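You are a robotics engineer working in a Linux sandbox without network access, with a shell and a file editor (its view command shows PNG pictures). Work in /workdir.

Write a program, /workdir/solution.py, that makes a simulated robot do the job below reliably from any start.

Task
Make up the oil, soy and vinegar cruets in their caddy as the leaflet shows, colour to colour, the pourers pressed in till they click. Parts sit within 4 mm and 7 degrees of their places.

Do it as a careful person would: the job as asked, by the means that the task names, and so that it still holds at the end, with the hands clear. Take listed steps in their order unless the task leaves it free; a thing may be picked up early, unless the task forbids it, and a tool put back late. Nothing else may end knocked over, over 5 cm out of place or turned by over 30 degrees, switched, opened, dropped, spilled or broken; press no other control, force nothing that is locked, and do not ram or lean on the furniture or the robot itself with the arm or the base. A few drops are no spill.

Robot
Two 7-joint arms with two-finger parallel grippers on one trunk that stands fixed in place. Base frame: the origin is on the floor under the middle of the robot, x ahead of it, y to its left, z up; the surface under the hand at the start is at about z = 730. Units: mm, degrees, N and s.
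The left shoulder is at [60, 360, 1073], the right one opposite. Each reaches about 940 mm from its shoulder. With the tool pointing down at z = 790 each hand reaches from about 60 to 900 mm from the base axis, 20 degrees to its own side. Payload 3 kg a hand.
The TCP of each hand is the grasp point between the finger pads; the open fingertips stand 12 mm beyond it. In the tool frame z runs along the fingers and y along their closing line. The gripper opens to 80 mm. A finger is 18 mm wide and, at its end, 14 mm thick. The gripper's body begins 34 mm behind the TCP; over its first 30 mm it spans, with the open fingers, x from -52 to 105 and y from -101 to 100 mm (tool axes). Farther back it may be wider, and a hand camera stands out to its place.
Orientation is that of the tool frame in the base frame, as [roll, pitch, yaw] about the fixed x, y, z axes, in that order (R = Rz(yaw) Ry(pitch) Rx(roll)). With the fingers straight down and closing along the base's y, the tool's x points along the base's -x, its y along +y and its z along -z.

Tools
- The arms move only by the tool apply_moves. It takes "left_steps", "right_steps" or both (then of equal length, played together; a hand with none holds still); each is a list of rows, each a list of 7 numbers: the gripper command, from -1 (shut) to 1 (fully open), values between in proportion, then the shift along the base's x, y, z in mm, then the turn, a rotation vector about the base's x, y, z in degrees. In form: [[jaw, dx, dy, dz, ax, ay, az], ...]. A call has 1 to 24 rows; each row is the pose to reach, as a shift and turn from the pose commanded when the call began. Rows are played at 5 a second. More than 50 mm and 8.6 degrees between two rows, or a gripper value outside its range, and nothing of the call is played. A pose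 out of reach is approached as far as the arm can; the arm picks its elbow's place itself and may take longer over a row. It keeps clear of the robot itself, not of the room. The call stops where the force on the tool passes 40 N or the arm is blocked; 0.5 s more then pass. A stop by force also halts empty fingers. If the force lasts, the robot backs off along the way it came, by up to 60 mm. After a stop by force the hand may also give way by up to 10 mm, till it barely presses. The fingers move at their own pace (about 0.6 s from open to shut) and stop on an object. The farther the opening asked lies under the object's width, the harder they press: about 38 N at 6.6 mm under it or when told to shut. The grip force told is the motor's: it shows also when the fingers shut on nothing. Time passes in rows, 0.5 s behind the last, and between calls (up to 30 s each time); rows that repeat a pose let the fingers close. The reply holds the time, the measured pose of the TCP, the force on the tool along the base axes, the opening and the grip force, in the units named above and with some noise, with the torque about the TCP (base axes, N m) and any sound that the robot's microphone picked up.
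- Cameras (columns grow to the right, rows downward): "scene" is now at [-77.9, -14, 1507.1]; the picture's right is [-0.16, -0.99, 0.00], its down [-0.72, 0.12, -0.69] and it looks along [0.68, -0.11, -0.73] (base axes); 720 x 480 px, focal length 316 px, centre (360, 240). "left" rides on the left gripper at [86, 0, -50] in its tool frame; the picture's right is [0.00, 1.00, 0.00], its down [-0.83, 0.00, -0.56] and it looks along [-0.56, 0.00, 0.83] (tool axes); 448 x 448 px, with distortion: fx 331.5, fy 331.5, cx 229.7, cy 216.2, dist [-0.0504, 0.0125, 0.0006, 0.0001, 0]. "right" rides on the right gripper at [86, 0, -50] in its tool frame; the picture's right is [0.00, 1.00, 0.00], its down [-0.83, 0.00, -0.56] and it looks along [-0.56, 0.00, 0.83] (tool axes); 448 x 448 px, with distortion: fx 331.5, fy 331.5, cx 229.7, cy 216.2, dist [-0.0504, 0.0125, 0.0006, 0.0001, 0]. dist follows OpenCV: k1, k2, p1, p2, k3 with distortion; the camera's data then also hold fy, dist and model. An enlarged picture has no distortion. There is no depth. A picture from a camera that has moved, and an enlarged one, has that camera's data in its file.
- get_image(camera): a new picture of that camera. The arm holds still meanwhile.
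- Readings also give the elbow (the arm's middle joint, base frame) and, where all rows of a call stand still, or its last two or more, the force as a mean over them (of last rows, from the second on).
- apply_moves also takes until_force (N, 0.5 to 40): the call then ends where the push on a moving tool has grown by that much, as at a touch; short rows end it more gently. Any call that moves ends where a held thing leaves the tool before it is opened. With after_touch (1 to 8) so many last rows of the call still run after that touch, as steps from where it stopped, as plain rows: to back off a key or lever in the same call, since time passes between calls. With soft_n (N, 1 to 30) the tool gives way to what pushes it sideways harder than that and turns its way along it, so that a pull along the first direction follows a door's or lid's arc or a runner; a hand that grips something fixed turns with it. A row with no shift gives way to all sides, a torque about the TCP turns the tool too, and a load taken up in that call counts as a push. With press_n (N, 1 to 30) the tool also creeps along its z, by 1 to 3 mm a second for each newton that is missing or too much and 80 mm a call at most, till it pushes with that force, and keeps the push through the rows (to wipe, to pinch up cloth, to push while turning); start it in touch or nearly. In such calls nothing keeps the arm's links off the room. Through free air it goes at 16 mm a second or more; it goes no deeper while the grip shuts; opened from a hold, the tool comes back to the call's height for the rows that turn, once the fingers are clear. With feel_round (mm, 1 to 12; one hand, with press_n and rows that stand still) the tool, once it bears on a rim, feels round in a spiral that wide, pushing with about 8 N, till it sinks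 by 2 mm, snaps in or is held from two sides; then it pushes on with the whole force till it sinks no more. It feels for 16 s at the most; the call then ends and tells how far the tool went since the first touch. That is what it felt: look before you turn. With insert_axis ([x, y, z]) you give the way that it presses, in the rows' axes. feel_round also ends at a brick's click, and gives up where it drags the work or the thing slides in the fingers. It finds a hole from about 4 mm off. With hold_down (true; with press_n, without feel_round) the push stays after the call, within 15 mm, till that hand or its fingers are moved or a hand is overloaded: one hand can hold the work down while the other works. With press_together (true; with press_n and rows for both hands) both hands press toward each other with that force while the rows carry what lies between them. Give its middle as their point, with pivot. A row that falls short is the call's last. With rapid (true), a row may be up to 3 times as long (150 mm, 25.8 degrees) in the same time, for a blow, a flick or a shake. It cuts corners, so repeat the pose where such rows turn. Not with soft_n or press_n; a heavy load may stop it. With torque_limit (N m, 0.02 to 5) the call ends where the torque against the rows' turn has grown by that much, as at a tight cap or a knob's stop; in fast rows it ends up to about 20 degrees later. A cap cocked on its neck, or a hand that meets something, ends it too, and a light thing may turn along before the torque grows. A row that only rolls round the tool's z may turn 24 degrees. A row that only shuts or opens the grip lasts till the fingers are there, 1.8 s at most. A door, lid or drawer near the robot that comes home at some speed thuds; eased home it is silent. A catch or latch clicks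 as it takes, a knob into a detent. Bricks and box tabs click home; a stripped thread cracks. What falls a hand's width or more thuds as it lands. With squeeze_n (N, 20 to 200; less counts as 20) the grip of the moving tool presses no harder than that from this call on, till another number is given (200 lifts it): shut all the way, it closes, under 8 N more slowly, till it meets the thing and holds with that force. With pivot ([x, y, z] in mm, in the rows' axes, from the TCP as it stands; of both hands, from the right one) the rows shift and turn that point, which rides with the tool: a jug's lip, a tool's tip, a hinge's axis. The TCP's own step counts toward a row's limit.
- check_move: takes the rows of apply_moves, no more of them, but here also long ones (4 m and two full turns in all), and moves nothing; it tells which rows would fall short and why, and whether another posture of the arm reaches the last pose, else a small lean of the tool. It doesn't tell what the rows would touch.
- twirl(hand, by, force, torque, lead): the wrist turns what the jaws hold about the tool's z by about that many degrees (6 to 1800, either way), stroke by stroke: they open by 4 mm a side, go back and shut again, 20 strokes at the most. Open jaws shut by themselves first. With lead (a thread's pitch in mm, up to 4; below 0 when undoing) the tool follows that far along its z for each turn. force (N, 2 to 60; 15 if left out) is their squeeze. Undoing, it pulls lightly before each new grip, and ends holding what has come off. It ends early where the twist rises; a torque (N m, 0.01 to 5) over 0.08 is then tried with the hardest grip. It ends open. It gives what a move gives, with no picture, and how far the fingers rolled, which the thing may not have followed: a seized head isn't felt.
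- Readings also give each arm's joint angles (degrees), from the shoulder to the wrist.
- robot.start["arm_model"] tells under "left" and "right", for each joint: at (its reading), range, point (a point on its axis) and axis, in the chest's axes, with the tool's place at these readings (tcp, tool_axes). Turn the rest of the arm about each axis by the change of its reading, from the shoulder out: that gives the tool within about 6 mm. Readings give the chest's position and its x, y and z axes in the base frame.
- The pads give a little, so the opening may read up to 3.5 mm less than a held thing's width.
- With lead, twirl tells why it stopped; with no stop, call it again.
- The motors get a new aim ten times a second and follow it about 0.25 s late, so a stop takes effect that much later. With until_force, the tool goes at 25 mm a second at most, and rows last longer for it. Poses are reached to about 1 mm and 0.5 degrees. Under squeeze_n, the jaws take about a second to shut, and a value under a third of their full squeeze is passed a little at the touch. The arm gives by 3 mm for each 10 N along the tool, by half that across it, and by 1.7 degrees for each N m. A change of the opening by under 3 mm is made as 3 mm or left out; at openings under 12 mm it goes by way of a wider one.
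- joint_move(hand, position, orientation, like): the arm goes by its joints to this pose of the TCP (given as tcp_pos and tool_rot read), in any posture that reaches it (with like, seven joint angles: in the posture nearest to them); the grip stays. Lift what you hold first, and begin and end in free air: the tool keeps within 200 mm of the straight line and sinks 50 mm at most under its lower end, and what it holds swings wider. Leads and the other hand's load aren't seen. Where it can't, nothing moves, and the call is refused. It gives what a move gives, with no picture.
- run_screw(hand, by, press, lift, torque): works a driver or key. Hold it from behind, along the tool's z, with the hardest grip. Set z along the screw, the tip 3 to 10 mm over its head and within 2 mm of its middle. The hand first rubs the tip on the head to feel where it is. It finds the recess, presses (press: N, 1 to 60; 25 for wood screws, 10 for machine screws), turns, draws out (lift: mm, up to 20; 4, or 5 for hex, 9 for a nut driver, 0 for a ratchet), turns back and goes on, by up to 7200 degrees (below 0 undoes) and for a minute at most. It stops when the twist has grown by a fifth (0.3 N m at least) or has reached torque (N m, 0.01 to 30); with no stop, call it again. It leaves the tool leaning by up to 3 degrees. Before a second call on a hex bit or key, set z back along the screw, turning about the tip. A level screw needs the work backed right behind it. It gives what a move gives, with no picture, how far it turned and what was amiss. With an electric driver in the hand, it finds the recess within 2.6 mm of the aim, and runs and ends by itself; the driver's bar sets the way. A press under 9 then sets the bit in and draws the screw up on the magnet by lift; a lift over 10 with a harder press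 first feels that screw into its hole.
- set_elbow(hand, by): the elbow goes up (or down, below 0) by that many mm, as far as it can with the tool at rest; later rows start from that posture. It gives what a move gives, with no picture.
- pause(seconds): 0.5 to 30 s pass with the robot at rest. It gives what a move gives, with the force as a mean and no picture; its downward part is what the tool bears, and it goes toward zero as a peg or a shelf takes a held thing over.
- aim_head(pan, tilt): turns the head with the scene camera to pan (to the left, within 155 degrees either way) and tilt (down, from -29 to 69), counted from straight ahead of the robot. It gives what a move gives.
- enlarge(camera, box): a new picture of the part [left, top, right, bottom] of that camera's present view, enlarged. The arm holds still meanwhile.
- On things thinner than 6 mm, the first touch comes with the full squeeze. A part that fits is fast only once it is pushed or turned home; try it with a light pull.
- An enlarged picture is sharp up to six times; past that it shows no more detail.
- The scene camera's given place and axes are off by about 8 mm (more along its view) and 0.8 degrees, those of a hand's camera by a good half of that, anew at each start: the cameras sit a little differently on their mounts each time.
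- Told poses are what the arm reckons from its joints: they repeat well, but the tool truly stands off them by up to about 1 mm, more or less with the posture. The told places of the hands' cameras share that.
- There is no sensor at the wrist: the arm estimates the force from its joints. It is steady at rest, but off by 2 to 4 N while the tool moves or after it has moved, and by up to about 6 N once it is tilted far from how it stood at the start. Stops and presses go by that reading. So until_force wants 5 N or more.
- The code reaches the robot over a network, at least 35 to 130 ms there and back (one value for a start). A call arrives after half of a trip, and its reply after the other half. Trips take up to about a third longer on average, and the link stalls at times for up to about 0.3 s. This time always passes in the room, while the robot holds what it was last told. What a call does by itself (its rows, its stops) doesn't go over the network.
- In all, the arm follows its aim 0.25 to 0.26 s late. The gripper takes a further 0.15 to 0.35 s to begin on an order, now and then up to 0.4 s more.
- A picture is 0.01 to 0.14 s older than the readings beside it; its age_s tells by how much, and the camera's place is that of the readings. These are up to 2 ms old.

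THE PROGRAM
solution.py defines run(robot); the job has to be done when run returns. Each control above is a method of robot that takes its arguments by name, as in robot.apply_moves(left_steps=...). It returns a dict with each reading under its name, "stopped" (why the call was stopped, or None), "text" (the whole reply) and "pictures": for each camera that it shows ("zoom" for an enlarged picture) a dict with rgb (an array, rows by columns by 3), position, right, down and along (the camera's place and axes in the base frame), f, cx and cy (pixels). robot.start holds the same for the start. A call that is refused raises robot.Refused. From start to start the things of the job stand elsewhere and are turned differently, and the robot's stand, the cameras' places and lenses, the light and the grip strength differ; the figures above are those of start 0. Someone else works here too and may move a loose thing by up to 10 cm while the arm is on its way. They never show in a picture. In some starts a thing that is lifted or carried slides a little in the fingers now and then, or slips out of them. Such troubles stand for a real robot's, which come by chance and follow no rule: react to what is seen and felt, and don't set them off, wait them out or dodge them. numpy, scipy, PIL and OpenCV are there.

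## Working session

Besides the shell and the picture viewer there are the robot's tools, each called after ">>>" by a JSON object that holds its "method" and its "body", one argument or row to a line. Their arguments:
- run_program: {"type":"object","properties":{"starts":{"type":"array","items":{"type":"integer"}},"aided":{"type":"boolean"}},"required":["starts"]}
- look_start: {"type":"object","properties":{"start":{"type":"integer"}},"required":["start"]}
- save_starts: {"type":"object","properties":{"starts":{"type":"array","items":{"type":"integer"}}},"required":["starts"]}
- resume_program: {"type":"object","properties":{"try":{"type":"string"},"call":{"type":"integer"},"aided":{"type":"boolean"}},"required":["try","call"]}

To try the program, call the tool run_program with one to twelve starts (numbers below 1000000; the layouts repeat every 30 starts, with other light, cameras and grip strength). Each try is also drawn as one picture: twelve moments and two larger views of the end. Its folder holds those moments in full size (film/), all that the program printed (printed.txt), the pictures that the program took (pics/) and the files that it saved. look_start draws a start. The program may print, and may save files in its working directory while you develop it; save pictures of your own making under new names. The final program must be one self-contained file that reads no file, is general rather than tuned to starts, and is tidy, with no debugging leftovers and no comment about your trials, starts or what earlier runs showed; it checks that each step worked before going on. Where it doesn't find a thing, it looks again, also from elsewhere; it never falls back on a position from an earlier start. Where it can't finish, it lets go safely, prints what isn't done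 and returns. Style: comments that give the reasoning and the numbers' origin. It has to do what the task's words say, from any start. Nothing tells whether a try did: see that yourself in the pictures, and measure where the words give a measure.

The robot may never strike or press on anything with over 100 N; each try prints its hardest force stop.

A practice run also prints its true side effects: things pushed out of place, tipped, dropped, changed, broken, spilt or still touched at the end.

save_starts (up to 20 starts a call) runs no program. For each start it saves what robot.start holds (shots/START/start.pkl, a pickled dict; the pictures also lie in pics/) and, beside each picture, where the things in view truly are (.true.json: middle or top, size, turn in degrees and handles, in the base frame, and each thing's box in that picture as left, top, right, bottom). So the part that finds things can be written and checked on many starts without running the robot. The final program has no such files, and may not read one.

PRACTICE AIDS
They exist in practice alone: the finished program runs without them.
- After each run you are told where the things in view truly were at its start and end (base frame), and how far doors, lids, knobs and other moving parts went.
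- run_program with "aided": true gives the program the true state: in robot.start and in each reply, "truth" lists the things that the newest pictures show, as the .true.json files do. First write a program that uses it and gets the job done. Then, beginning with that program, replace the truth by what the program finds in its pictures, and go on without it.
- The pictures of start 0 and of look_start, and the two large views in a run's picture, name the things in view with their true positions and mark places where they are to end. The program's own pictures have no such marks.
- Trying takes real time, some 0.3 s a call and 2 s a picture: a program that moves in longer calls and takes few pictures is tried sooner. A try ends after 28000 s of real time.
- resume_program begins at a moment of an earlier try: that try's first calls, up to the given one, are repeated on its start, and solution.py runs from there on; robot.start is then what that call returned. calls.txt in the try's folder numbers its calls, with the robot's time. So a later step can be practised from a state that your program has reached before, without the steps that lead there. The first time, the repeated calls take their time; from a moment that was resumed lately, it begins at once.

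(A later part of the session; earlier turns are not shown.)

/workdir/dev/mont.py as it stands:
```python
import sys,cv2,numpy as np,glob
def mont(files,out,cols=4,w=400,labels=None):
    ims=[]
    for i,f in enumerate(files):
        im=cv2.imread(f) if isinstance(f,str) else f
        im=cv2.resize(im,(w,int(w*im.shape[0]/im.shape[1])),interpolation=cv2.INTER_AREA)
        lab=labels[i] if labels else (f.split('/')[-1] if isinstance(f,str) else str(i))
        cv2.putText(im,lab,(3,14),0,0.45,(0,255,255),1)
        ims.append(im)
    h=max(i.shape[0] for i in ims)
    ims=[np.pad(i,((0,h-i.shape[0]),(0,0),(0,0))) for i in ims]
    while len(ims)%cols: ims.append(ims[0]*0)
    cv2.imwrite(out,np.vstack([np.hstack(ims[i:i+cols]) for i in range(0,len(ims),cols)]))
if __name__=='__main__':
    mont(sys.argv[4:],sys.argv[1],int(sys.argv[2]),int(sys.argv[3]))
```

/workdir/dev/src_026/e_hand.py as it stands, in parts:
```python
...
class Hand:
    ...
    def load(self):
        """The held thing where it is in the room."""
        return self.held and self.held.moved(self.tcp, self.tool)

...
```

```bash
cd /workdir && cat dev/src/e_hand.py dev/src/f_bench.py dev/src/g_plan.py
```

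```text
# ---------------------------------------------------------------- a hand

class Setback(Exception):
    """A step did not go as planned; the text says what was seen or felt."""


class Hand:
    def __init__(self, robot, side):
        self.robot, self.side, self.arm = robot, side, Arm(side, robot.start)
        self.sounds = []
        self.note(robot.start, 0.0)
        self.pose = self.arm.pose(self.tcp, self.tool)
        self.sent = self.pose        # the pose last commanded, from which the next rows count
        self.mount = Mount(robot.start['pictures'][side], self.tcp, self.tool)
        self.opening = 80.0          # as last asked for
        self.held = None             # the thing between the fingers, in the tool frame
        self.grasp = None            # the plan by which it was taken
        self.lost = None             # where a thing was when it slipped out
        self.failures = []           # poses of grasps that led to a setback
        self.pace = 40               # the longest row, in mm
        self.rest = np.array([500, 560 * self.arm.side, 1070, 0, 0, 0.0])    # clear of the other arm's work

    def call(self, control, **arguments):
        try:
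            return getattr(self.robot, control)(**arguments)
        except self.robot.Refused as refusal:
            raise Setback(f'{control} was refused: {refusal}') from None

    def note(self, reply, near_yaw):
        self.tcp, rotation, self.joints = (np.array(reply[f'{self.side}_{key}'], float)
                                           for key in ('tcp_pos', 'tool_rot', 'joint angles'))
        self.width, self.squeeze = (float(reply[f'{self.side}_{key}']) for key in ('width', 'grip_force'))
        self.tool = Rotation.from_euler('xyz', rotation, degrees=True).as_matrix()
        self.pose = pose_of(self.tcp, self.tool, near_yaw)
        self.sounds.append(str(reply.get('heard')))

    @property
    def load(self):
        """The held thing where it is in the room."""
        return self.held and self.held.moved(self.tcp, self.tool)

    def clicked(self):
        return any('snap' in sound or 'click' in sound for sound in self.sounds)

    def hold(self, thing):
        self.held = thing.moved(-self.tcp).moved(rotation=self.tool.T)

    def play(self, poses, **options):
        """Plays the poses as rows, in as many calls as they take. Gives the reason for a stop, or None."""
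        for first in range(0, len(poses), 24):
            part = np.array(poses[first:first + 24])
            rows = np.c_[np.full(len(part), self.opening / 40 - 1), part[:, :3] - self.sent[:3],
                         turn_of(tool_of(part) @ tool_of(self.sent).T)]
            reply = self.call('apply_moves', **{f'{self.side}_steps': rows.tolist()}, **options)
            self.note(reply, (self.pose[5] + part[-1, 5]) / 2)
            # A stop ends the command where the hand is. What the hand presses on holds it off the command till
            # the next free move. That scatters by 0.3 mm; leaning a little on the reading keeps errors from adding up.
            free = 'until_force' not in options and (part[-1] != self.sent).any()
            if reply['stopped'] or free and abs(self.pose - part[-1]).max() > 3:
                self.sent = self.pose
            else:
                self.sent = part[-1] + 0.3 * free * (self.pose - part[-1])
            if self.held and not self.holding():
                self.lost, self.held = self.load, None
                raise Setback(f'the {self.lost} has slipped out of the fingers')
            if reply['stopped']:
                return reply['stopped']
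        return None

    def holding(self):
        """Fingers that are told to shut do so when empty; a light grip shows only in its force (0.2 N if empty)."""
        grip = self.grasp.grip
        return self.squeeze > 0.7 if grip.shut else self.width > grip.width - 5

    def move(self, *poses, step=np.inf):
        """Through free air; the last row is repeated so that the arm has settled for a picture."""
        stopped = self.play([*line([self.sent, *poses], min(step, self.pace), 6), poses[-1]])
        if stopped:    # something is where nothing was expected, and may be met again
            self.pace = 8
        if stopped or np.linalg.norm(self.tcp - poses[-1][:3]) > 5:
            raise Setback(f'the {self.side} hand did not get where it was sent ({stopped})')

    def rise(self, height):
        self.move(shifted(self.pose, height * UP), step=10)

    def retreat(self):
        """Up as far as the arm will go, and back from its full stretch, from where no way can be planned."""
        if self.tcp[2] < 1000:
            self.play(line([self.sent, shifted(self.pose, 45 * UP)], 10, 6))
        if self.joints[3] < 36:
            self.move(shifted(self.pose, -50 * heading(self.arm.bearing(self.tcp))), step=10)

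    def feel(self, pose, force=7, step=2.0):
        """Slowly toward the pose until the push has grown by force; its reading wanders by up to 4 N."""
        return self.play(line([self.sent, pose], step, 2), until_force=force)

    def grip(self, opening):
        self.opening = float(np.clip(opening, 0, 80))
        return self.play([self.sent] * 2)

    def pinch(self, opening):
        """A grip of 3 to 7 N on a soft thing. The jaws miss an opening by up to 1.3 mm and make no small
        corrections, so they open and try again."""
        for _ in range(8):
            self.grip(opening + 7)
            stopped = self.grip(opening)
            if 3 <= self.squeeze <= 7:
                break
            if not stopped:
                opening += 0.4 * np.sign(self.squeeze - 5)

    def unwind(self):
        """Back to the posture of the start. The elbow wanders on long ways, and takes the arm's reach with it."""
        angles = Rotation.from_matrix(self.tool).as_euler('xyz', degrees=True)
        self.note(self.call('joint_move', hand=self.side, position=self.tcp.tolist(), orientation=angles.tolist(),
                            like=self.arm.zero.tolist()), self.pose[5])
        self.sent = self.pose

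    def view(self, picture=None):
        return View(self.mount, self.tcp, self.tool, self.width, self.load, picture)

    def look(self):
        return self.view(self.call('get_image', camera=self.side)['pictures'][self.side])

    def zoom(self, points, margin):
        """An enlarged picture of the points with margin mm round them."""
        view, points = self.view(), np.reshape(points, (-1, 3))
        pixels = view.project(points)
        side = np.ptp(pixels, axis=0).max() + 2 * margin / view.scale(points.mean(0))
        side = int(np.clip(side, view.size[0] / 6, view.size[0]))    # it is sharp up to six times
        left, top = np.clip((pixels.min(0) + pixels.max(0) - side) / 2, 0, view.size - side).astype(int).tolist()
        reply = self.call('enlarge', camera=self.side, box=[left, top, left + side, top + side])
        return self.view(reply['pictures']['zoom'])

    def zoom_on(self, thing, margin=8):
        return self.zoom(thing.at([0, thing.shape.length]), thing.shape.radius + margin)

    def aimed(self, point, yaw, pitch, distance):
        """Poses from which the camera faces the point; a pitch over 0 makes it look more steeply down."""
        poses = np.c_[np.zeros((len(yaw), 3)), heading(yaw + 90)[:, :2] * pitch[:, None], yaw]
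        ahead = self.mount.eye + np.outer(distance, self.mount.axes[2])
        poses[:, :3] = point - np.einsum('nij,nj->ni', tool_of(poses), ahead)
        return poses

    def postures(self, poses):
        """The postures in which the arm would arrive at each pose, and the degrees left to a joint's stop."""
        postures, spare = self.arm.follow(self.joints, np.vstack([
            np.linspace(self.pose, shifted(poses, 60 * UP), 8)[1:], poses[None]]))
        return postures[-1], spare


# ---------------------------------------------------------------- the table and the ways over it

def staying(thing, level=None, sideways=None, lean=None):
    """Priors for fit(): the thing's middle keeps its height and its place to so many mm, its axis to so many
    degrees. An outline has hundreds of points, so it takes a small figure to hold out against it."""
    half, priors = thing.shape.length / 2, []
    for way, spread in zip(np.eye(3), (sideways, sideways, level)):
        if spread:
            priors.append((way, half, thing.middle @ way, spread))
    if lean:    # points far out on the axis fix its direction and little else
        priors += [(way, half + 5000, thing.at(half + 5000) @ way, 5000 * np.radians(lean)) for way in across(thing.axis)]
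    return priors


class Bench:
    """What is known of the table, and the hands' free moves over it."""

    def __init__(self, robot):
        self.hands = [Hand(robot, side) for side in ('left', 'right')]
        self.table = Block(np.zeros(3), np.eye(3), (200, -1500, 0), (1500, 1500, TABLE))
        self.blocks, self.wells, self.pins = [self.table], [], []
        self.parts, self.placed = [], {}    # the loose parts, and the seated ones by step
        self.last_seen = {}                 # by kind, which is shape and colour
        self.phantoms = []                  # finds that a close look did not bear out

    def things(self, *apart):
        return [thing for thing in (*self.wells, *self.pins, *self.parts, *self.placed.values()) if thing not in apart]

    def lay_out(self, board, leaflet):
        """Sets the furniture from the (x, y, yaw) of the board and of the leaflet's foot."""
        self.origin, self.axes = np.r_[board[:2], 0], np.array([heading(board[2]), heading(board[2] + 90), UP])
        self.leaflet = Block(np.r_[leaflet[:2], TABLE], [np.cross(heading(leaflet[2] + 90), LEAFLET_LEAN),
                             heading(leaflet[2] + 90), LEAFLET_LEAN], (0, -212, 0), (150, 212, 300))
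        row = unit(self.wells[0].foot - self.wells[2].foot)
        self.blocks = [
            self.table, self.leaflet,
            Block(self.origin, self.axes, (*-BOARD_HALF, TABLE), (*BOARD_HALF, BOARD_TOP)),
            Block(self.wells[1].foot, [np.cross(row, UP), row, UP], (-45, -135, 0), (45, 135, 10)),    # caddy
            Block(self.origin, self.axes, (355, -1500, 0), (600, 1500, 2000)),                         # wall
            Block(self.origin, self.axes, (270, -1500, 990), (600, 1500, 1080)),                       # sill
            Block(self.origin, self.axes, (-500, -1500, 0), (600, -640, 860))]                         # side table
        self.pins = [Thing(shape, None, self.origin + [x, y, BOARD_TOP] @ self.axes)
                     for shape, x in ((SLEEVE, 20), (PEG, 115)) for y in (-190, -270, -350)]

    def route(self, hand, goal):
        """The corners of a way over to the pose, no higher than it takes to keep 28 mm from everything:
        a load may slide down by nearly that, and one that slips out has the shortest fall. None if there is no way."""
        arm, solids, options = hand.arm, self.blocks + self.things(), []
        for level, pulled_in in grid(np.arange(760, 1101, 34), (0, 1)):
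            start, end = arm.raised(hand.pose, level), arm.raised(goal, level)
            # A wide turn may need the room, or the reach, that there is only at half an arm's length.
            halfway = [np.r_[arm.shoulder[:2] + 500 * heading(arm.bearing(pose))[:2], pose[2:]] for _, pose in (start, end)]
            corners = [*start, *(halfway if pulled_in else []), *end[::-1]]
            up, over, down = (line(leg, 25, 8) for leg in ([hand.pose, start[0]], corners, [end[0], goal]))
            postures, spare = arm.follow(hand.joints, np.vstack([up, over, down])[:, None])
            if spare[0] < 1:
                continue
            over = np.vstack([up[-1], over])
            room = hand_gaps(arm, over, postures[len(up) - 1:-len(down), 0], hand.width, max(hand.width, hand.opening),
                             solids).min()
            if hand.held:
                shape = hand.held.shape
                balls = hand.held.at(np.linspace(0.4 * shape.radius, shape.length - 0.4 * shape.radius, 6))
                room = min(room, gaps(over[:, None, :3] + balls @ tool_of(over).transpose(0, 2, 1), shape.radius, solids).min())
            options.append((room, corners))
            if room >= 28:
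                break
        room, corners = max(options, key=lambda option: option[0], default=(0, None))
        return corners if room > 2 else None

    def travel(self, hand, *goals):
        """Up, over and down to the first of the poses to which there is a way. Gives its index."""
        for other in self.hands:
            if other is not hand and goals[0] is not hand.rest and np.linalg.norm(other.tcp - other.rest[:3]) > 100:
                self.park(other)
        for index, goal in enumerate(goals):
            corners = self.route(hand, goal)
            if corners:
                break
        else:
            raise Setback(f'there is no free way for the {hand.side} hand')
        # Upright legs are calls of their own, since the arm cuts the corners within a call.
        for leg, step in ((corners[:1], 40), (corners[1:], 40), ([goal], 20)):
            if abs(leg - hand.pose).max() > 1.5:
                hand.move(*leg, step=step)
        return index

    def park(self, hand):
        self.travel(hand, hand.rest)
        if abs(hand.joints[2]) > 30:    # the upper arm's roll
            hand.unwind()

    def lookouts(self, hand, point, options):
        """The poses for rows (yaw from the arm's bearing, pitch, distance), and which of them will do."""
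        yaw, pitch, distance = np.array(options, float).T
        poses = hand.aimed(point, hand.arm.bearing(point) + yaw, pitch, distance)
        postures, spare = hand.postures(poses)
        room = hand_gaps(hand.arm, poses, postures, hand.width, hand.width, self.blocks + self.things()).min(1)
        return poses, (spare > 8) & (room > 22)

    def sweep(self, shift, near=False):
        """Pictures of the table from over 300 mm above it: a slanting row, a steep one and, if asked for,
        one of the strip next to the robot."""
        views, rows = [], [(450, 1090, 0), (650, 1060, 20)] + [(420, 1090, 30)] * near
        for hand in self.hands:
            self.park(hand)
            for number, (x, z, pitch) in enumerate(rows):
                for y in (120, 360, 600) if number % 2 else (600, 360, 120):
                    self.travel(hand, np.array([x, y * hand.arm.side + shift, z, 0, pitch, 0.0]))
                    views.append(hand.look())
        return views

    def tour(self, hand):
        """Pictures of the wells from many sides and distances, which tell how the camera sits on its mount."""
        point = self.wells[1].at(35) + 40 * hand.arm.side * self.axes[1]
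        options = [(-70, 0, 260), (-35, -20, 340), (0, 0, 230), (0, 22, 300), (35, -20, 280), (70, 0, 340),
                   (130, -10, 260)] * np.array([-hand.arm.side, 1, 1])
        poses, fine = self.lookouts(hand, point, options)
        views = []
        for pose in poses[fine]:
            self.travel(hand, pose)
            views.append(hand.zoom([well.at(35) for well in self.wells], 45))
        return views


# ---------------------------------------------------------------- choosing a grasp

# A way to take a shape: the height on it that faces the middle of the pads, the width between them, a cost,
# the opening to ask for (0 is the full grip) and how far its axis passes beside the TCP.
Grip = namedtuple('Grip', 'height width cost shut side', defaults=(0, 0))
GRIPS = {
    CRUET: (Grip(132, 26.4, 0), Grip(135, 26.4, 0.5), Grip(62, 52, 1), Grip(45, 52, 1.5), Grip(22, 52, 3)),
    # Squeezed across, a ring goes oval and will not pass the neck. So one finger goes 7.5 mm into it; the pad,
    # 18 mm wide, bears on the bore 10.85 mm from the axis. The grip across serves only to fetch it.
    RING: (Grip(14.5, 9.6, 0, 0, 15.65), Grip(14.5, 9.6, 0, 0, -15.65), Grip(13.5, 40.9, 4, 28),
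           Grip(17, 40.9, 4.5, 28)),
    POURER: (Grip(43, 8.8, 0), Grip(46, 8.8, 0.2), Grip(52, 8.8, 0.6), Grip(58, 8.8, 2),
             Grip(32, 32.7, 2), Grip(24, 32.7, 2), Grip(8, 18.4, 3), Grip(2, 18.4, 3.5)),
    # A cap gives 1 mm to 3 N; asked for 14.4 mm, the fingers hold it and it still takes the spout.
    CAP: (Grip(22, 17, 0, 14.4), Grip(25, 17, 0.4, 14.4), Grip(15, 17, 0.6, 14.4))}
LEANS = (0, 10, 20, 30, 45, 52, 57, 62, 70, 80, 90, 105, 120, 135, 165, 180)    # of the part, from the tool's axis
SPINS = np.arange(0, 360, 15)
TOUCH = 1.5    # the least gap that a plan may leave: the hand stands off its told pose by about 1 mm

Goal = namedtuple('Goal', 'thing cost easy most')    # easy and most are tilts of the hand, see leaning()
Plan = namedtuple('Plan', 'cost hand grip held opening release pose')


@cache
def holds(shape, grip, fine):
    """The ways the shape can sit in the fingers at that grip: each with a cost and the openings that clear it."""
    found, leans = [], range(45, 136, 5) if fine else LEANS[:3 if grip.side else None]
    for lean in sorted({sign * lean for lean in leans for sign in (-1, 1)}):
        axis = turn([0, -lean, 0]) @ -UP
        # A part that lies across the pads may pass nearer their tips, which keeps these off the table.
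        # They still reach 3.4 mm past its axis: with their edges at 6.6, with their corners at 9.
        shallows = [0, 3.3, 6.6] + [9] * (fine and abs(abs(lean) - 90) >= 20) if 45 <= abs(lean) <= 135 else [0]
        for shallow in shallows:
            foot = [0, grip.side, 2] + shallow * unit(UP - axis[2] * axis) - grip.height * axis
            held = Thing(shape, None, foot, axis)
            clear = [opening for opening in (grip.width + 2 * gap for gap in (TOUCH, 3.7, 8))
                     if held.distance(hand_points(opening, opening)).min() > 0.7]
            if clear[:2] == [grip.width + 2 * TOUCH, grip.width + 2 * 3.7]:
                found.append((held, (shallow / 6) ** 2 + 3 * (shallow > 7), clear[1:]))
    return found


def poses_for(arm, held, thing, spins=SPINS, level=None):
    """The poses that bring what is held (in the tool frame) to where the thing is. At spin 0 the fingers
    close along level, or else along a level line."""
    level = across(thing.axis)[0] if level is None else unit(level - level @ thing.axis * thing.axis)
    closing = turn(np.outer(spins, thing.axis)) @ level
    there = np.stack([np.broadcast_to(thing.axis, closing.shape), closing, np.cross(thing.axis, closing)], -1)
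    own = unit([0, 1, 0] - held.axis[1] * held.axis)
    tools = there @ [held.axis, own, np.cross(held.axis, own)]
    return arm.pose(thing.foot - tools @ held.foot, tools)


def nearest_pose(hand, thing):
    """The pose that brings the hand's load to where the thing is with the least turn."""
    exact = poses_for(hand.arm, hand.held, thing, [0], hand.tool[:, 1])[0]
    return pose_of(exact[:3], tool_of(exact), hand.pose[5])


def rate(hand, poses, width, opening, solids):
    """What each pose costs in narrow gaps and strained joints; inf where it cannot be taken."""
    costs = np.full(len(poses), np.inf)
    lowest = poses[:, 2] + (tool_of(poses)[:, 2] @ hand_points(width, opening).T).min(1)
    fine = np.flatnonzero(lowest > TABLE + TOUCH)
    if len(fine):
        postures, spare = hand.postures(poses[fine])
        fine, postures, spare = (values[spare > 8] for values in (fine, postures, spare))
    if len(fine):
        room = hand_gaps(hand.arm, poses[fine], postures, width, opening, solids)
        twist = abs(poses[fine, 5] - hand.arm.bearing(poses[fine])) + abs(hand.arm.bearing(poses[fine]))
        straight = np.maximum(25 - abs(postures[:, 5]), 0)    # a straight wrist spins at the least turn
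        costs[fine] = np.where(room.min(1) < TOUCH, np.inf, (np.maximum(9 - room, 0) ** 2).sum(1) / 18 +
                               np.maximum(25 - spare, 0) / 10 + twist / 200 + straight / 15)
    for failure in hand.failures:
        costs += 1.5 * (abs(poses - failure).max(1) < 20)
    return costs


def leaning(poses, easy, most):
    """The cost of tilting the hand: 1 at easy degrees, inf beyond most, and more if one finger is the lower."""
    roll = abs(tool_of(poses.reshape(-1, 6))[:, 2, 1]).reshape(poses.shape[:-1])
    return np.where((tilt_of(poses) > most) | (roll > 0.4), np.inf, (tilt_of(poses) / easy) ** 2 + 4 * roll)


def places(plan, held, goals, solids, limit=np.inf):
    """The best (cost, thing, pose) at which to let go of what is held, the cheapest first."""
    goals = [goal for goal in goals if goal.cost < limit]
    if not goals:
        return []
    poses = np.array([poses_for(plan.hand.arm, held, goal.thing) for goal in goals])
    costs = np.array([goal.cost + leaning(options, goal.easy, goal.most) for options, goal in zip(poses, goals)])
    fine = costs < limit
    if fine.any():
        costs[fine] += rate(plan.hand, poses[fine], plan.grip.width, plan.release, solids)
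    ranking = zip(*np.unravel_index(np.argsort(costs, axis=None)[:24], costs.shape))
    return [(costs[best], goals[best[0]].thing, poses[best]) for best in ranking if costs[best] < limit]


def picks(hands, thing, solids, skew=0, fine=False):
    """The grasps by which either hand can take the thing, the cheapest first. With a skew, the fingers
    come down that many degrees askew of a lying thing and turn it as they shut. Fine goes in steps of 5 degrees."""
    found, spins = [], np.arange(0, 360, 5) if fine else SPINS
    for hand, grip in product(hands, GRIPS[thing.shape]):
        if thing.shape is CRUET and grip.height > 100 and thing.tilt > 30:
            continue    # its weight would swing it round in the fingers
        options, pivot = holds(thing.shape, grip, fine), thing.at(grip.height)
        turned = thing.moved(-pivot).moved(pivot, turn(skew * UP))
        poses = np.array([poses_for(hand.arm, held, turned, spins) for held, _, _ in options])
        base = leaning(poses, 30, 53) + [[grip.cost + extra + abs(skew) / 10] for _, extra, _ in options]
        for opening in {opening for _, _, openings in options for opening in openings}:
            costs = base + [[1.5 * (opening < max(openings)) if opening in openings else np.inf]
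                            for _, _, openings in options]
            able, opening = np.isfinite(costs), opening + abs(skew) / 2
            if able.any():
                costs[able] += rate(hand, poses[able], grip.width, opening, solids)
            if able.any() and skew:
                costs[able] += rate(hand, poses[able], opening, opening, [thing]) / 4
            found += [Plan(row.min(), hand, grip, held, opening, max(openings), ways[row.argmin()])
                      for row, ways, (held, _, openings) in zip(costs, poses, options) if np.isfinite(row.min())]
    return sorted(found, key=lambda plan: plan.cost)


def best_plan(grasps, goals, solids, best=None):
    """The cheapest of the grasps from which the thing can be put at one of the goals, if it beats best."""
    tried = set()
    for plan in grasps:
        limit = (best.cost if best else np.inf) - plan.cost
        if (plan.hand, plan.held) not in tried:
            tried.add((plan.hand, plan.held))
            for cost, _, _ in places(plan, plan.held, goals, solids, limit)[:1]:
                best = plan._replace(cost=plan.cost + cost)
    return best
```

```bash
cd /workdir && for s in 16 19 27; do echo "=== $s"; grep -n -B7 -A12 "met something" runs/026_start$s/printed.txt | cut -c1-220; done; sed -n 250,262p dev/src/h_job.py
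```

```text
=== 16
100-  DBG after 0.56 [-0.49  0.38  0.15] tilt 0.8
101-  DBG inspect green pourer 0.66 [ 637.46 -327.89  758.34] [-0.33 -0.95 -0.  ] moved [ 0.08  0.51 -0.01]
102-  DBG gone blue pourer [ 737.92 -360.18  758.34]
103-  DBG found blue pourer 0.64 [ 742. -351.  758.] tilt 90
104-DBG green pourer: move right cost 4.5 (43, 8.8, 0, 0, 0) 24.8 lean 70 [ 633.65 -338.93  763.52   18.9    -6.53   70.94]
105-  DBG hover 0.60 [ 0.14 -0.82 -0.03]
106-  DBG down stop [ 0.32 -0.25 12.5 ]
107:Setback: the fingers met something on their way down to the green pourer
108-  DBG inspect green pourer 0.66 [ 637.22 -327.82  758.34] [-0.32 -0.95  0.  ] moved [-0.24  0.07 -0.  ]
109-DBG green pourer: move right cost 5.9 (43, 8.8, 0, 0, 0) 24.8 lean 70 [ 633.44 -338.88  763.52   18.93   -6.46   71.14]
110-  DBG hover 0.58 [ 0.23 -1.33 -0.05]
111-  DBG width 8.1 26.1 8.8
112-  DBG gauge 0.61 [-3.67 -0.03 -8.88] 23.1
113-  DBG gauge 0.17 [-0.47  0.06  0.17] 0.0
114-  DBG put [ 438.89 -160.    730.  ] [0. 0. 1.] [ 441.43 -155.56  773.95  -60.65   34.75   60.19] False [ 0.07 -0.14  0.75]
115-  DBG inspect green pourer 0.77 [ 438.31 -158.28  762.  ] [-0.  0.  1.] moved [-0.58  1.72  0.  ]
116-DBG green pourer: seat left cost 0.7 (43, 8.8, 0, 0, 0) 24.8 lean 0 [ 438.3  -158.28  775.     -0.     -0.    -60.  ]
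117-  DBG hover 0.78 [ 1.16 -0.03  0.07]
118-  DBG width 9.2 26.6 8.8
119-  DBG gauge 0.93 [-0.01  0.29  0.5 ] 0.1
=== 19
80-  DBG gauge 0.29 [-0.12 -0.08 -0.33] 0.0
81-Setback: the red pourer has slipped out of the fingers
82-  DBG found red pourer 0.73 [ 427. -361.  746.] tilt 90
83-  DBG inspect red pourer 0.69 [ 428.55 -361.14  746.35] [-0.38 -0.93  0.  ] moved [-0.46  1.97 -0.01]
84-DBG red pourer: move right cost 6.7 (43, 8.8, 0, 0, 0) 24.8 lean 70 [ 424.12 -371.95  751.53   18.51   -7.58   67.72]
85-  DBG hover 0.71 [ 0.41 -0.54  0.07]
86-  DBG down stop [-0.53 -0.71 12.49]
87:Setback: the fingers met something on their way down to the red pourer
88-  DBG inspect red pourer 0.76 [ 427.53 -361.34  746.36] [-0.38 -0.92  0.  ] moved [-1.02 -0.2   0.01]
89-DBG red pourer: move right cost 7.6 (46, 8.8, 0.2, 0, 0) 24.8 lean 62 [ 421.85 -375.15  751.43   25.89  -10.66   67.63]
90-  DBG hover 0.78 [-1.03 -2.14  0.08]
91-  DBG width 8.1 40.3 8.8
92-  DBG gauge 0.36 [ 0.09 -0.01  0.17] 0.0
93-  DBG gauge 0.67 [-5.43  0.08  2.9 ] 0.0
94-  DBG put [ 438.22 -240.    730.  ] [0. 0. 1.] [ 443.4  -241.38  777.27   15.86   59.73  -14.87] False [ 0.1  -0.22  0.13]
95-  DBG inspect green pourer 0.51 [ 723.87 -251.31  758.35] [0.65 0.76 0.  ] moved [-2.43  0.06 -0.  ]
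96-  DBG gone blue pourer [ 778.85 -366.27  758.35]
97-  DBG found green pourer 0.62 [ 725. -252.  758.] tilt 90
98-  DBG found blue pourer 0.70 [ 778. -356.  758.] tilt 90
99-Setback: the green pourer is not where it was seen
=== 27
66-  DBG aim 0.65 [-0.65 -0.37  0.01]
67-  DBG in (0, 0) False height 135.8
68-  DBG after 0.99 [ 0.71 -0.51 -0.32] tilt 0.2
69-  DBG inspect green ring 0.99 [ 522.19 -428.48  743.77] [-0.   -0.42  0.91] moved [-0.53  0.41  0.19]
70-DBG green ring: seat right cost 3.4 (14.5, 9.6, 0, 0, -15.65) 17.0 lean 0 [ 537.84 -432.86  753.32   24.61   -0.01  -90.  ]
71-  DBG hover 1.00 [ 0.18 -0.14  0.01]
72-  DBG down stop [ 0.89 -0.    9.37]
73:Setback: the fingers met something on their way down to the green ring
74-  DBG inspect green ring 0.99 [ 522.28 -428.66  743.73] [-0.   -0.41  0.91] moved [ 0.09 -0.18 -0.04]
75-DBG green ring: seat right cost 3.5 (14.5, 9.6, 0, 0, 15.65) 17.0 lean 0 [ 537.93 -433.02  753.29   24.51   -0.01   90.  ]
76-  DBG hover 0.96 [ 0.02 -1.01 -0.04]
77-  DBG width 8.1 25.4 9.6
78-  DBG gauge 0.90 [ 0.19 -0.13  0.42] 0.0
79-  DBG gauge 0.99 [ 0.02  1.25 -0.8 ] 0.0
80-  DBG aim 0.67 [-0.64 -0.1   0.01]
81-  DBG in (0, 0) False height 136.4
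82-  DBG after 0.97 [0.22 0.07 0.03] tilt 0.2
83-  DBG inspect blue ring 0.96 [ 556.31 -368.13  748.  ] [ 0. -0.  1.] moved [-0.37  0.6   0.  ]
84-DBG blue ring: seat right cost 2.2 (14.5, 9.6, 0, 0, -15.65) 17.0 lean 0 [ 556.31 -352.48  758.5     0.      0.      0.  ]
85-  DBG hover 0.93 [-0.12 -0.31 -0.03]
            self.phantoms.append(part)
            hand.grip(plan.opening)
            raise Setback(f'the fingers have missed the {part}')
        hand.hold(Thing(part.shape, part.colour, plan.held.foot, plan.held.axis).moved(pose[:3], tool_of(pose)))
        hand.held.foot[1], hand.held.axis[1] = plan.grip.side, 0    # the pads have set it straight
        hand.rise(25)
        self.gauge(hand)

    def gauge(self, hand):
        """Measures how the load sits in the fingers now, since it may have slid down. One picture tells depth
        and lean poorly, so these stay as the grasp gave them unless something else fits clearly better."""
        load, grip, closing = hand.load, hand.grasp.grip, hand.tool[:, 1]
        down, upright, cap = unit(closing[2] * closing - UP), hand.held.tilt > 165, load.shape is CAP
```

```bash
cd /workdir; cat dev/spy.py; cat dev/calls.py; cat dev/pic.py; ls runs/026_start16 | head -20
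```

```text
# ---- dev wrapper: records every reply so that a try can be replayed offline
import pickle as _pickle, time as _time
_inner = run
class _Spy:
    def __init__(s, robot):
        s._r = robot; s.start = robot.start; s.Refused = robot.Refused; s.log = [('start', {}, s._thin(robot.start))]
    def _thin(s, o):
        return {**o, 'pictures': {k: {a: b for a, b in p.items() if a != 'rgb'} for k, p in o.get('pictures', {}).items()}}
    def __getattr__(s, name):
        def call(**kw):
            o = getattr(s._r, name)(**kw); s.log.append((name, kw, s._thin(o))); return o
        return call
def run(robot):
    global SPY
    SPY = _Spy(robot); t0 = _time.process_time()
    try: _inner(SPY)
    finally:
        _pickle.dump(SPY.log, open('spy.pkl', 'wb')); print('cpu %.0f s' % (_time.process_time() - t0))
# python3 dev/calls.py RUNDIR first last : compact list of the calls
import pickle,sys,glob,numpy as np
np.set_printoptions(precision=1,suppress=True,linewidth=200)
log=pickle.load(open(glob.glob(f'/workdir/runs/{sys.argv[1]}*')[0]+'/spy.pkl','rb'))
def row(i):
    name,kw,o=log[i]
    if name!='apply_moves': return f'{i} {name} {kw.get("camera","")}'
    h='left' if 'left_steps' in kw else 'right'; r=np.array(kw[h+'_steps'])
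    return f"{i} {h[0]} n{len(r)} j{(r[-1,0]+1)*40:.1f} d{r[-1,1:4]} uf{kw.get('until_force','')} -> {np.array(o[h+'_tcp_pos'])} w{o[h+'_width']} g{o[h+'_grip_force']} F{np.array(o[h+'_wrist_force'])} {(o['stopped'] or '')[:30]} {o.get('heard') or ''}"
if __name__=='__main__':
    for i in range(int(sys.argv[2]),min(int(sys.argv[3])+1,len(log))): print(row(i))
# python3 dev/pic.py RUN cols w call call ... : the pictures of these calls (spy numbering)
import glob,cv2,sys,os,pickle
sys.path.insert(0,'/workdir/dev')
from mont import mont
d=glob.glob(f'/workdir/runs/{sys.argv[1]}*')[0]
log=pickle.load(open(d+'/spy.pkl','rb'))
files=sorted((f for f in glob.glob(d+'/pics/*.png') if not os.path.basename(f).startswith('000')),key=lambda f:int(os.path.basename(f).split('_')[0]))
idx=[i for i,(n,k,o) in enumerate(log) if i and o['pictures'] for _ in o['pictures']]
m=dict(zip(idx,files))
mont([m[int(a)] for a in sys.argv[4:]],'/tmp/m.png',int(sys.argv[2]),int(sys.argv[3]))
calls.txt
film
film.png
pics
printed.txt
solution.py
spy.pkl
```

```bash
cd /workdir && cat > /tmp/ds.py <<'E'
import pickle,glob,numpy as np,sys
for s,z in ((16,776.0),(19,764.0),(27,762.7)):
    log=pickle.load(open(f'/workdir/runs/026_start{s}/spy.pkl','rb'))
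    for i,(n,k,o) in enumerate(log):
        if n=='apply_moves' and o['stopped'] and k.get('until_force')==7:
            h='left' if 'left_steps' in k else 'right'
            if abs(o[h+'_tcp_pos'][2]-z)<1.0: print(s,i,o['stopped'],o[h+'_joint angles'],o[h+'_elbow'])
E
python3 /tmp/ds.py
```

```text
16 317 stopped in row 7 (right hand): the force on the tool changed by as much as was asked; the commanded pose now lies on the row's line, as far along as the tool got [-34.8, 39.2, 32.3, 124.1, 0.1, 17.8, -80.4] [293.9, -468.1, 1274.0]
19 258 stopped in row 7 (right hand): the force on the tool changed by as much as was asked; the commanded pose now lies on the row's line, as far along as the tool got [-53.5, 26.5, 48.7, 157.5, 49.4, -0.5, -125.9] [222.9, -476.0, 1330.8]
27 224 stopped in row 7 (right hand): the force on the tool changed by as much as was asked; the commanded pose now lies on the row's line, as far along as the tool got [-49.7, 34.3, 33.5, 133.4, 11.0, 26.2, 60.1] [247.1, -510.1, 1294.9]
```

```bash
cd /workdir && python3 dev/calls.py 026_start16 312 332; echo; python3 dev/calls.py 026_start19 253 272; echo;  python3 dev/calls.py 026_start27 219 238
```

```text
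312 r n24 j24.8 d[ 46.7 -53.7 -33.2] uf -> [ 630.  -334.   831.2] w24.4 g0.0 F[ 0.2  1.5 -1.1]  
313 r n4 j24.8 d[ 3.9 -4.8 -3. ] uf -> [ 634.1 -339.4  828.2] w24.4 g0.0 F[ 0.3  2.5 -1.9]  
314 r n3 j24.8 d[ -0.1   0.1 -25.4] uf -> [ 633.2 -338.   802.7] w24.4 g0.1 F[-0.3  1.2 -1.2]  
315 enlarge right
316 r n2 j24.8 d[ 0.3 -1.1 -8. ] uf -> [ 633.8 -340.1  794.8] w24.4 g0.0 F[-1.   1.2 -1.4]  
317 r n8 j24.8 d[ -0.    0.1 -31.2] uf7 -> [ 634.1 -340.   776. ] w24.4 g0.1 F[-0.5  0.5 -0.5] stopped in row 7 (right hand): 
318 r n5 j24.8 d[ 0.  0. 45.] uf -> [ 633.6 -339.8  821.1] w24.4 g0.1 F[ 0.5  1.7 -0.8]  
319 r n18 j24.8 d[-28.2   9.5  61.4] uf -> [ 606.1 -330.1  882.3] w24.4 g0.0 F[ 0.2  1.3 -1. ]  
320 get_image right
321 enlarge right
322 r n14 j24.8 d[-22.8  50.1 -18.3] uf -> [ 583.1 -279.9  864. ] w24.4 g0.1 F[1.9 0.3 0.5]  
323 get_image right
324 enlarge right
325 r n24 j24.8 d[ 46.4 -54.  -33.2] uf -> [ 629.2 -333.7  831.2] w24.4 g0.1 F[-0.5  1.4 -0.4]  
326 r n4 j24.8 d[ 4.1 -4.9 -3. ] uf -> [ 633.2 -338.8  828.7] w24.4 g0.1 F[-0.5  1.3 -0.7]  
327 r n3 j24.8 d[  0.1  -0.  -25.5] uf -> [ 633.5 -339.   802.5] w24.4 g0.2 F[-0.7  0.1 -1. ]  
328 enlarge right
329 r n2 j24.8 d[ 0.2 -1.3 -8. ] uf -> [ 633.3 -340.5  794.3] w24.4 g0.1 F[ 0.3 -0.3 -1.3]  
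330 r n8 j24.8 d[  0.1   0.1 -31.1] uf7 -> [ 633.6 -340.7  763.5] w24.4 g0.0 F[-0.2  1.1 -0.7]  
331 r n2 j0.0 d[0. 0. 0.] uf -> [ 633.7 -340.5  763.4] w8.1 g26.1 F[ 0.8  1.  -1.5]  
332 r n4 j0.0 d[ 0.  -0.3 24.9] uf -> [ 633.5 -340.2  787.7] w8.1 g26.1 F[-0.7  0.6 -2.3]  

253 enlarge right
254 r n12 j24.8 d[-12.3 -18.4 -46.5] uf -> [ 424.4 -371.9  827.8] w25.1 g0.1 F[-3.4 -1.9 -2.5]  
255 r n3 j24.8 d[ -0.1  -0.  -37.2] uf -> [ 424.1 -372.1  790.7] w25.1 g0.0 F[-1.6 -1.7 -0.3]  
256 enlarge right
257 r n2 j24.8 d[ 0.4 -0.5 -7.9] uf -> [ 424.3 -372.2  782.1] w25.1 g0.1 F[-0.8  0.   1. ]  
258 r n8 j24.8 d[  0.1  -0.1 -31. ] uf7 -> [ 424.  -373.2  764.1] w25.1 g0.3 F[ 1.2 -0.5 -0.5] stopped in row 7 (right hand): 
259 r n5 j24.8 d[ 0.  0. 45.] uf -> [ 424.2 -372.2  809. ] w25.1 g0.1 F[-1.2 -0.5 -0.8]  
260 r n18 j24.8 d[  75.9 -187.1  260.9] uf -> [ 500.2 -559.4 1069.8] w25.1 g0.1 F[-1.2  0.1 -1.7]  
261 joint_move 
262 r n11 j24.8 d[ -59.9  196.9 -195.1] uf -> [ 440.4 -362.6  874.8] w25.1 g0.1 F[ 2.   0.1 -1.7]  
263 get_image right
264 enlarge right
265 r n24 j24.8 d[  5.2 -24.9  -3.6] uf -> [ 445.1 -387.2  870.8] w25.1 g0.0 F[0.4 1.6 0.7]  
266 r n3 j24.8 d[ 0.4 -1.2 -0.1] uf -> [ 445.9 -388.5  871.2] w25.1 g0.1 F[-0.4 -0.5 -1.1]  
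267 get_image right
268 enlarge right
269 r n17 j24.8 d[-24.1  13.4 -42.9] uf -> [ 422.2 -375.3  828.4] w25.1 g0.1 F[ 0.5 -0.4 -0.4]  
270 r n3 j24.8 d[ -0.1   0.  -37.4] uf -> [ 421.7 -375.1  790.3] w25.1 g0.0 F[-0.8 -1.8 -0.5]  
271 enlarge right
272 r n2 j24.8 d[-1.  -2.2 -7.8] uf -> [ 420.6 -377.6  782.7] w25.1 g0.1 F[-2.5 -1.2  1.9]  

219 enlarge right
220 r n9 j17.0 d[ 19.6 -36.1 -74. ] uf -> [ 538.  -433.3  794. ] w16.8 g0.0 F[0.3 1.  0.8]  
221 r n2 j17.0 d[-0.   0.1 -8.3] uf -> [ 538.  -432.4  785.5] w16.8 g0.0 F[0.1 0.9 1.7]  
222 enlarge right
223 r n2 j17.0 d[ 0.1 -0.3 -7.9] uf -> [ 537.9 -433.5  777.4] w16.8 g0.0 F[0.7 2.4 2. ]  
224 r n7 j17.0 d[  0.    0.2 -24.3] uf7 -> [ 538.9 -433.   762.7] w16.8 g0.0 F[-0.9  2.   0.4] stopped in row 7 (right hand): 
225 r n5 j17.0 d[ 0.  0. 45.] uf -> [ 537.6 -432.7  807.2] w16.8 g0.1 F[-1.   2.2 -1.2]  
226 r n21 j17.0 d[-48.5   8.4  60.6] uf -> [ 489.9 -424.5  868.4] w16.8 g0.0 F[ 1.2  1.9 -1.7]  
227 get_image right
228 enlarge right
229 r n16 j17.0 d[27.7 28.1 -0.1] uf -> [ 517.6 -396.8  867.8] w16.8 g0.1 F[-0.4  0.7  0. ]  
230 get_image right
231 enlarge right
232 r n24 j17.0 d[ 14.1 -25.5 -51.7] uf -> [ 531.7 -422.1  816.1] w16.8 g0.0 F[-0.5  1.2  1.5]  
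233 r n12 j17.0 d[  6.2 -11.  -22.3] uf -> [ 537.2 -432.8  793.9] w16.8 g0.1 F[0.1 1.6 0.3]  
234 r n2 j17.0 d[ 0.2 -0.1 -8.3] uf -> [ 537.8 -433.   785.7] w16.8 g0.0 F[0.  0.7 1.1]  
235 enlarge right
236 r n2 j17.0 d[ 0.1 -1.  -8. ] uf -> [ 537.7 -434.1  777.5] w16.8 g0.1 F[-0.2  1.1  0.6]  
237 r n7 j17.0 d[  0.1   0.  -24.3] uf7 -> [ 537.7 -434.   753. ] w16.8 g0.0 F[0.6 2.  1.3]  
238 r n2 j0.0 d[0. 0. 0.] uf -> [ 537.7 -434.1  753.1] w8.1 g25.4 F[0.5 2.  1.7]  
```

```bash
cd /workdir && ls; ls shots/0 shots/0/pics 2>/dev/null; python3 - <<'E'
import json,glob
f=sorted(glob.glob('/workdir/shots/0/**/*scene*.true.json',recursive=True))[0]
d=json.load(open(f))
print(type(d))
for t in (d if isinstance(d,list) else d.get('things',d)): print(t)
E
tail -5 runs/026_start16/printed.txt; tail -3 runs/026_start16/calls.txt | cut -c1-200
```

```text
build.sh
dev
pics
runs
shots
solution.py
start0
tab.py
shots/0:
pics
start.pkl

shots/0/pics:
000_left.json
000_left.png
000_left.true.json
000_right.json
000_right.png
000_right.true.json
000_scene.json
000_scene.png
000_scene.true.json
<class 'dict'>
{'name': 'oil cruet', 'centre': [680.0, 246.0, 812.0], 'size': [52.0, 52.0, 140.0], 'yaw': 144.0, 'tilt': 0, 'foot_top_z': [742.0, 882.0], 'box': [234, 213, 258, 252]}
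{'name': 'drip ring', 'centre': [632.0, -342.0, 748.0], 'size': [41.0, 41.0, 12.0], 'yaw': -77.0, 'tilt': 0, 'foot_top_z': [742.0, 754.0], 'box': [418, 229, 431, 240]}
{'name': 'dust cap', 'centre': [866.0, -41.0, 745.0], 'size': [17.0, 17.0, 31.0], 'yaw': 12.0, 'tilt': 0, 'foot_top_z': [730.0, 761.0], 'box': [328, 198, 333, 206]}
{'name': 'soy cruet', 'centre': [708.0, 112.0, 812.0], 'size': [52.0, 52.0, 140.0], 'yaw': -147.0, 'tilt': 0, 'foot_top_z': [742.0, 882.0], 'box': [279, 202, 298, 241]}
{'name': 'drip ring', 'centre': [574.0, -563.0, 736.0], 'size': [41.0, 41.0, 12.0], 'yaw': -165.0, 'tilt': 0, 'foot_top_z': [730.0, 742.0], 'box': [486, 236, 499, 247]}
{'name': 'dust cap', 'centre': [800.0, -431.0, 757.0], 'size': [17.0, 17.0, 31.0], 'yaw': 66.0, 'tilt': 0, 'foot_top_z': [742.0, 773.0], 'box': [432, 195, 437, 203]}
{'name': 'vinegar cruet', 'centre': [511.0, -111.0, 812.0], 'size': [52.0, 52.0, 140.0], 'yaw': 104.0, 'tilt': 0, 'foot_top_z': [742.0, 882.0], 'box': [355, 238, 373, 278]}
{'name': 'drip ring', 'centre': [505.0, -373.0, 748.0], 'size': [41.0, 41.0, 12.0], 'yaw': 159.0, 'tilt': 0, 'foot_top_z': [742.0, 754.0], 'box': [439, 255, 453, 268]}
{'name': 'dust cap', 'centre': [737.0, -433.0, 757.0], 'size': [17.0, 17.0, 31.0], 'yaw': -75.0, 'tilt': 0, 'foot_top_z': [742.0, 773.0], 'box': [437, 205, 443, 214]}
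{'name': 'pourer', 'centre': [770.0, -253.0, 758.0], 'size': [33.0, 33.0, 64.0], 'yaw': -165.0, 'tilt': 90, 'foot_top_z': [742.0, 775.0], 'box': [385, 203, 396, 216]}
{'name': 'pourer', 'centre': [759.0, -385.0, 758.0], 'size': [33.0, 33.0, 64.0], 'yaw': 152.0, 'tilt': 90, 'foot_top_z': [742.0, 775.0], 'box': [421, 201, 431, 214]}
{'name': 'pourer', 'centre': [671.0, -505.0, 758.0], 'size': [33.0, 33.0, 64.0], 'yaw': 6.0, 'tilt': 90, 'foot_top_z': [742.0, 775.0], 'box': [460, 212, 472, 226]}
{'name': 'bottle caddy', 'centre': [653.0, -120.0, 762.0], 'size': [270.0, 90.0, 40.0], 'yaw': -90.0, 'tilt': 0, 'foot_top_z': [742.0, 782.0], 'box': [319, 221, 402, 253]}
{'name': 'long bamboo board', 'centre': [673.0, -120.0, 745.0], 'size': [800.0, 340.0, 31.0], 'yaw': -90.0, 'tilt': 0, 'foot_top_z': [730.0, 761.0], 'box': [234, 193, 489, 294]}
  DBG aim 0.61 [-1.85 -0.32  0.04]
  DBG spread 0.8 4.8 height 61.7
  DBG press 14 1.0 None
  DBG after 0.78 [0.47 0.42 1.48] tilt 1.8
cpu 175 s
545 933.0 s apply_moves
546 933.1 s enlarge
547 936.9 s apply_moves
```

```bash
cd /workdir && grep -h "DBG aim" runs/02[2-6]*/printed.txt | python3 -c "
import sys,re,numpy as np
v=np.array([[float(x) for x in re.findall(r'-?\d+\.?\d*',l)] for l in sys.stdin])
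print(len(v)); print('share min',np.sort(v[:,0])[:10]); print('shift max',np.sort(np.linalg.norm(v[:,1:],axis=1))[-10:])"; grep -h "Setback" runs/02[5-6]*/printed.txt | sed -E 's/(red|green|blue|black) //; s/\(.*//' | sort | uniq -c | sort -rn; grep -h cpu runs/026*/printed.txt | tr '\n' ' '; for d in runs/026*; do tail -1 $d/calls.txt | cut -c1-40; done
```

```text
383
share min [0.46 0.49 0.54 0.55 0.56 0.57 0.57 0.57 0.57 0.57]
shift max [1.86118242 1.87789776 1.96850197 2.02091563 2.17609742 2.50161948
 2.53001976 2.5395472  2.62640439 2.6295627 ]
     19 Setback: there is no way to take the pourer
     11 Setback: there is no way to take the cap
      6 Setback: the pourer has slipped out of the fingers
      4 Setback: the right hand did not get where it was sent 
      4 Setback: the fingers met something on their way down to the cap
      3 Setback: the cap has slipped out of the fingers
      2 Setback: the ring does not sit in its place
      2 Setback: the pourer is not under the fingers
      2 Setback: the fingers met something on their way down to the pourer
      2 Setback: the cap is not under the fingers
      1 Setback: there is no free way for the left hand
      1 Setback: the ring is not under the fingers
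      1 Setback: the ring does not go in
      1 Setback: the pourer is not where it was seen
      1 Setback: the left hand did not get where it was sent 
      1 Setback: the fingers met something on their way down to the ring
cpu 289 s cpu 212 s cpu 175 s cpu 221 s cpu 164 s cpu 103 s cpu 119 s cpu 109 s cpu 99 s cpu 112 s cpu 265 s cpu 187 s 591 1090.3 s apply_moves
576 985.1 s apply_moves
547 936.9 s apply_moves
565 978.6 s apply_moves
561 1025.5 s joint_move
564 1030.0 s apply_moves
628 1088.2 s apply_moves
627 1166.0 s apply_moves
527 910.1 s apply_moves
566 1000.3 s apply_moves
612 1263.6 s apply_moves
778 1381.7 s apply_moves
```

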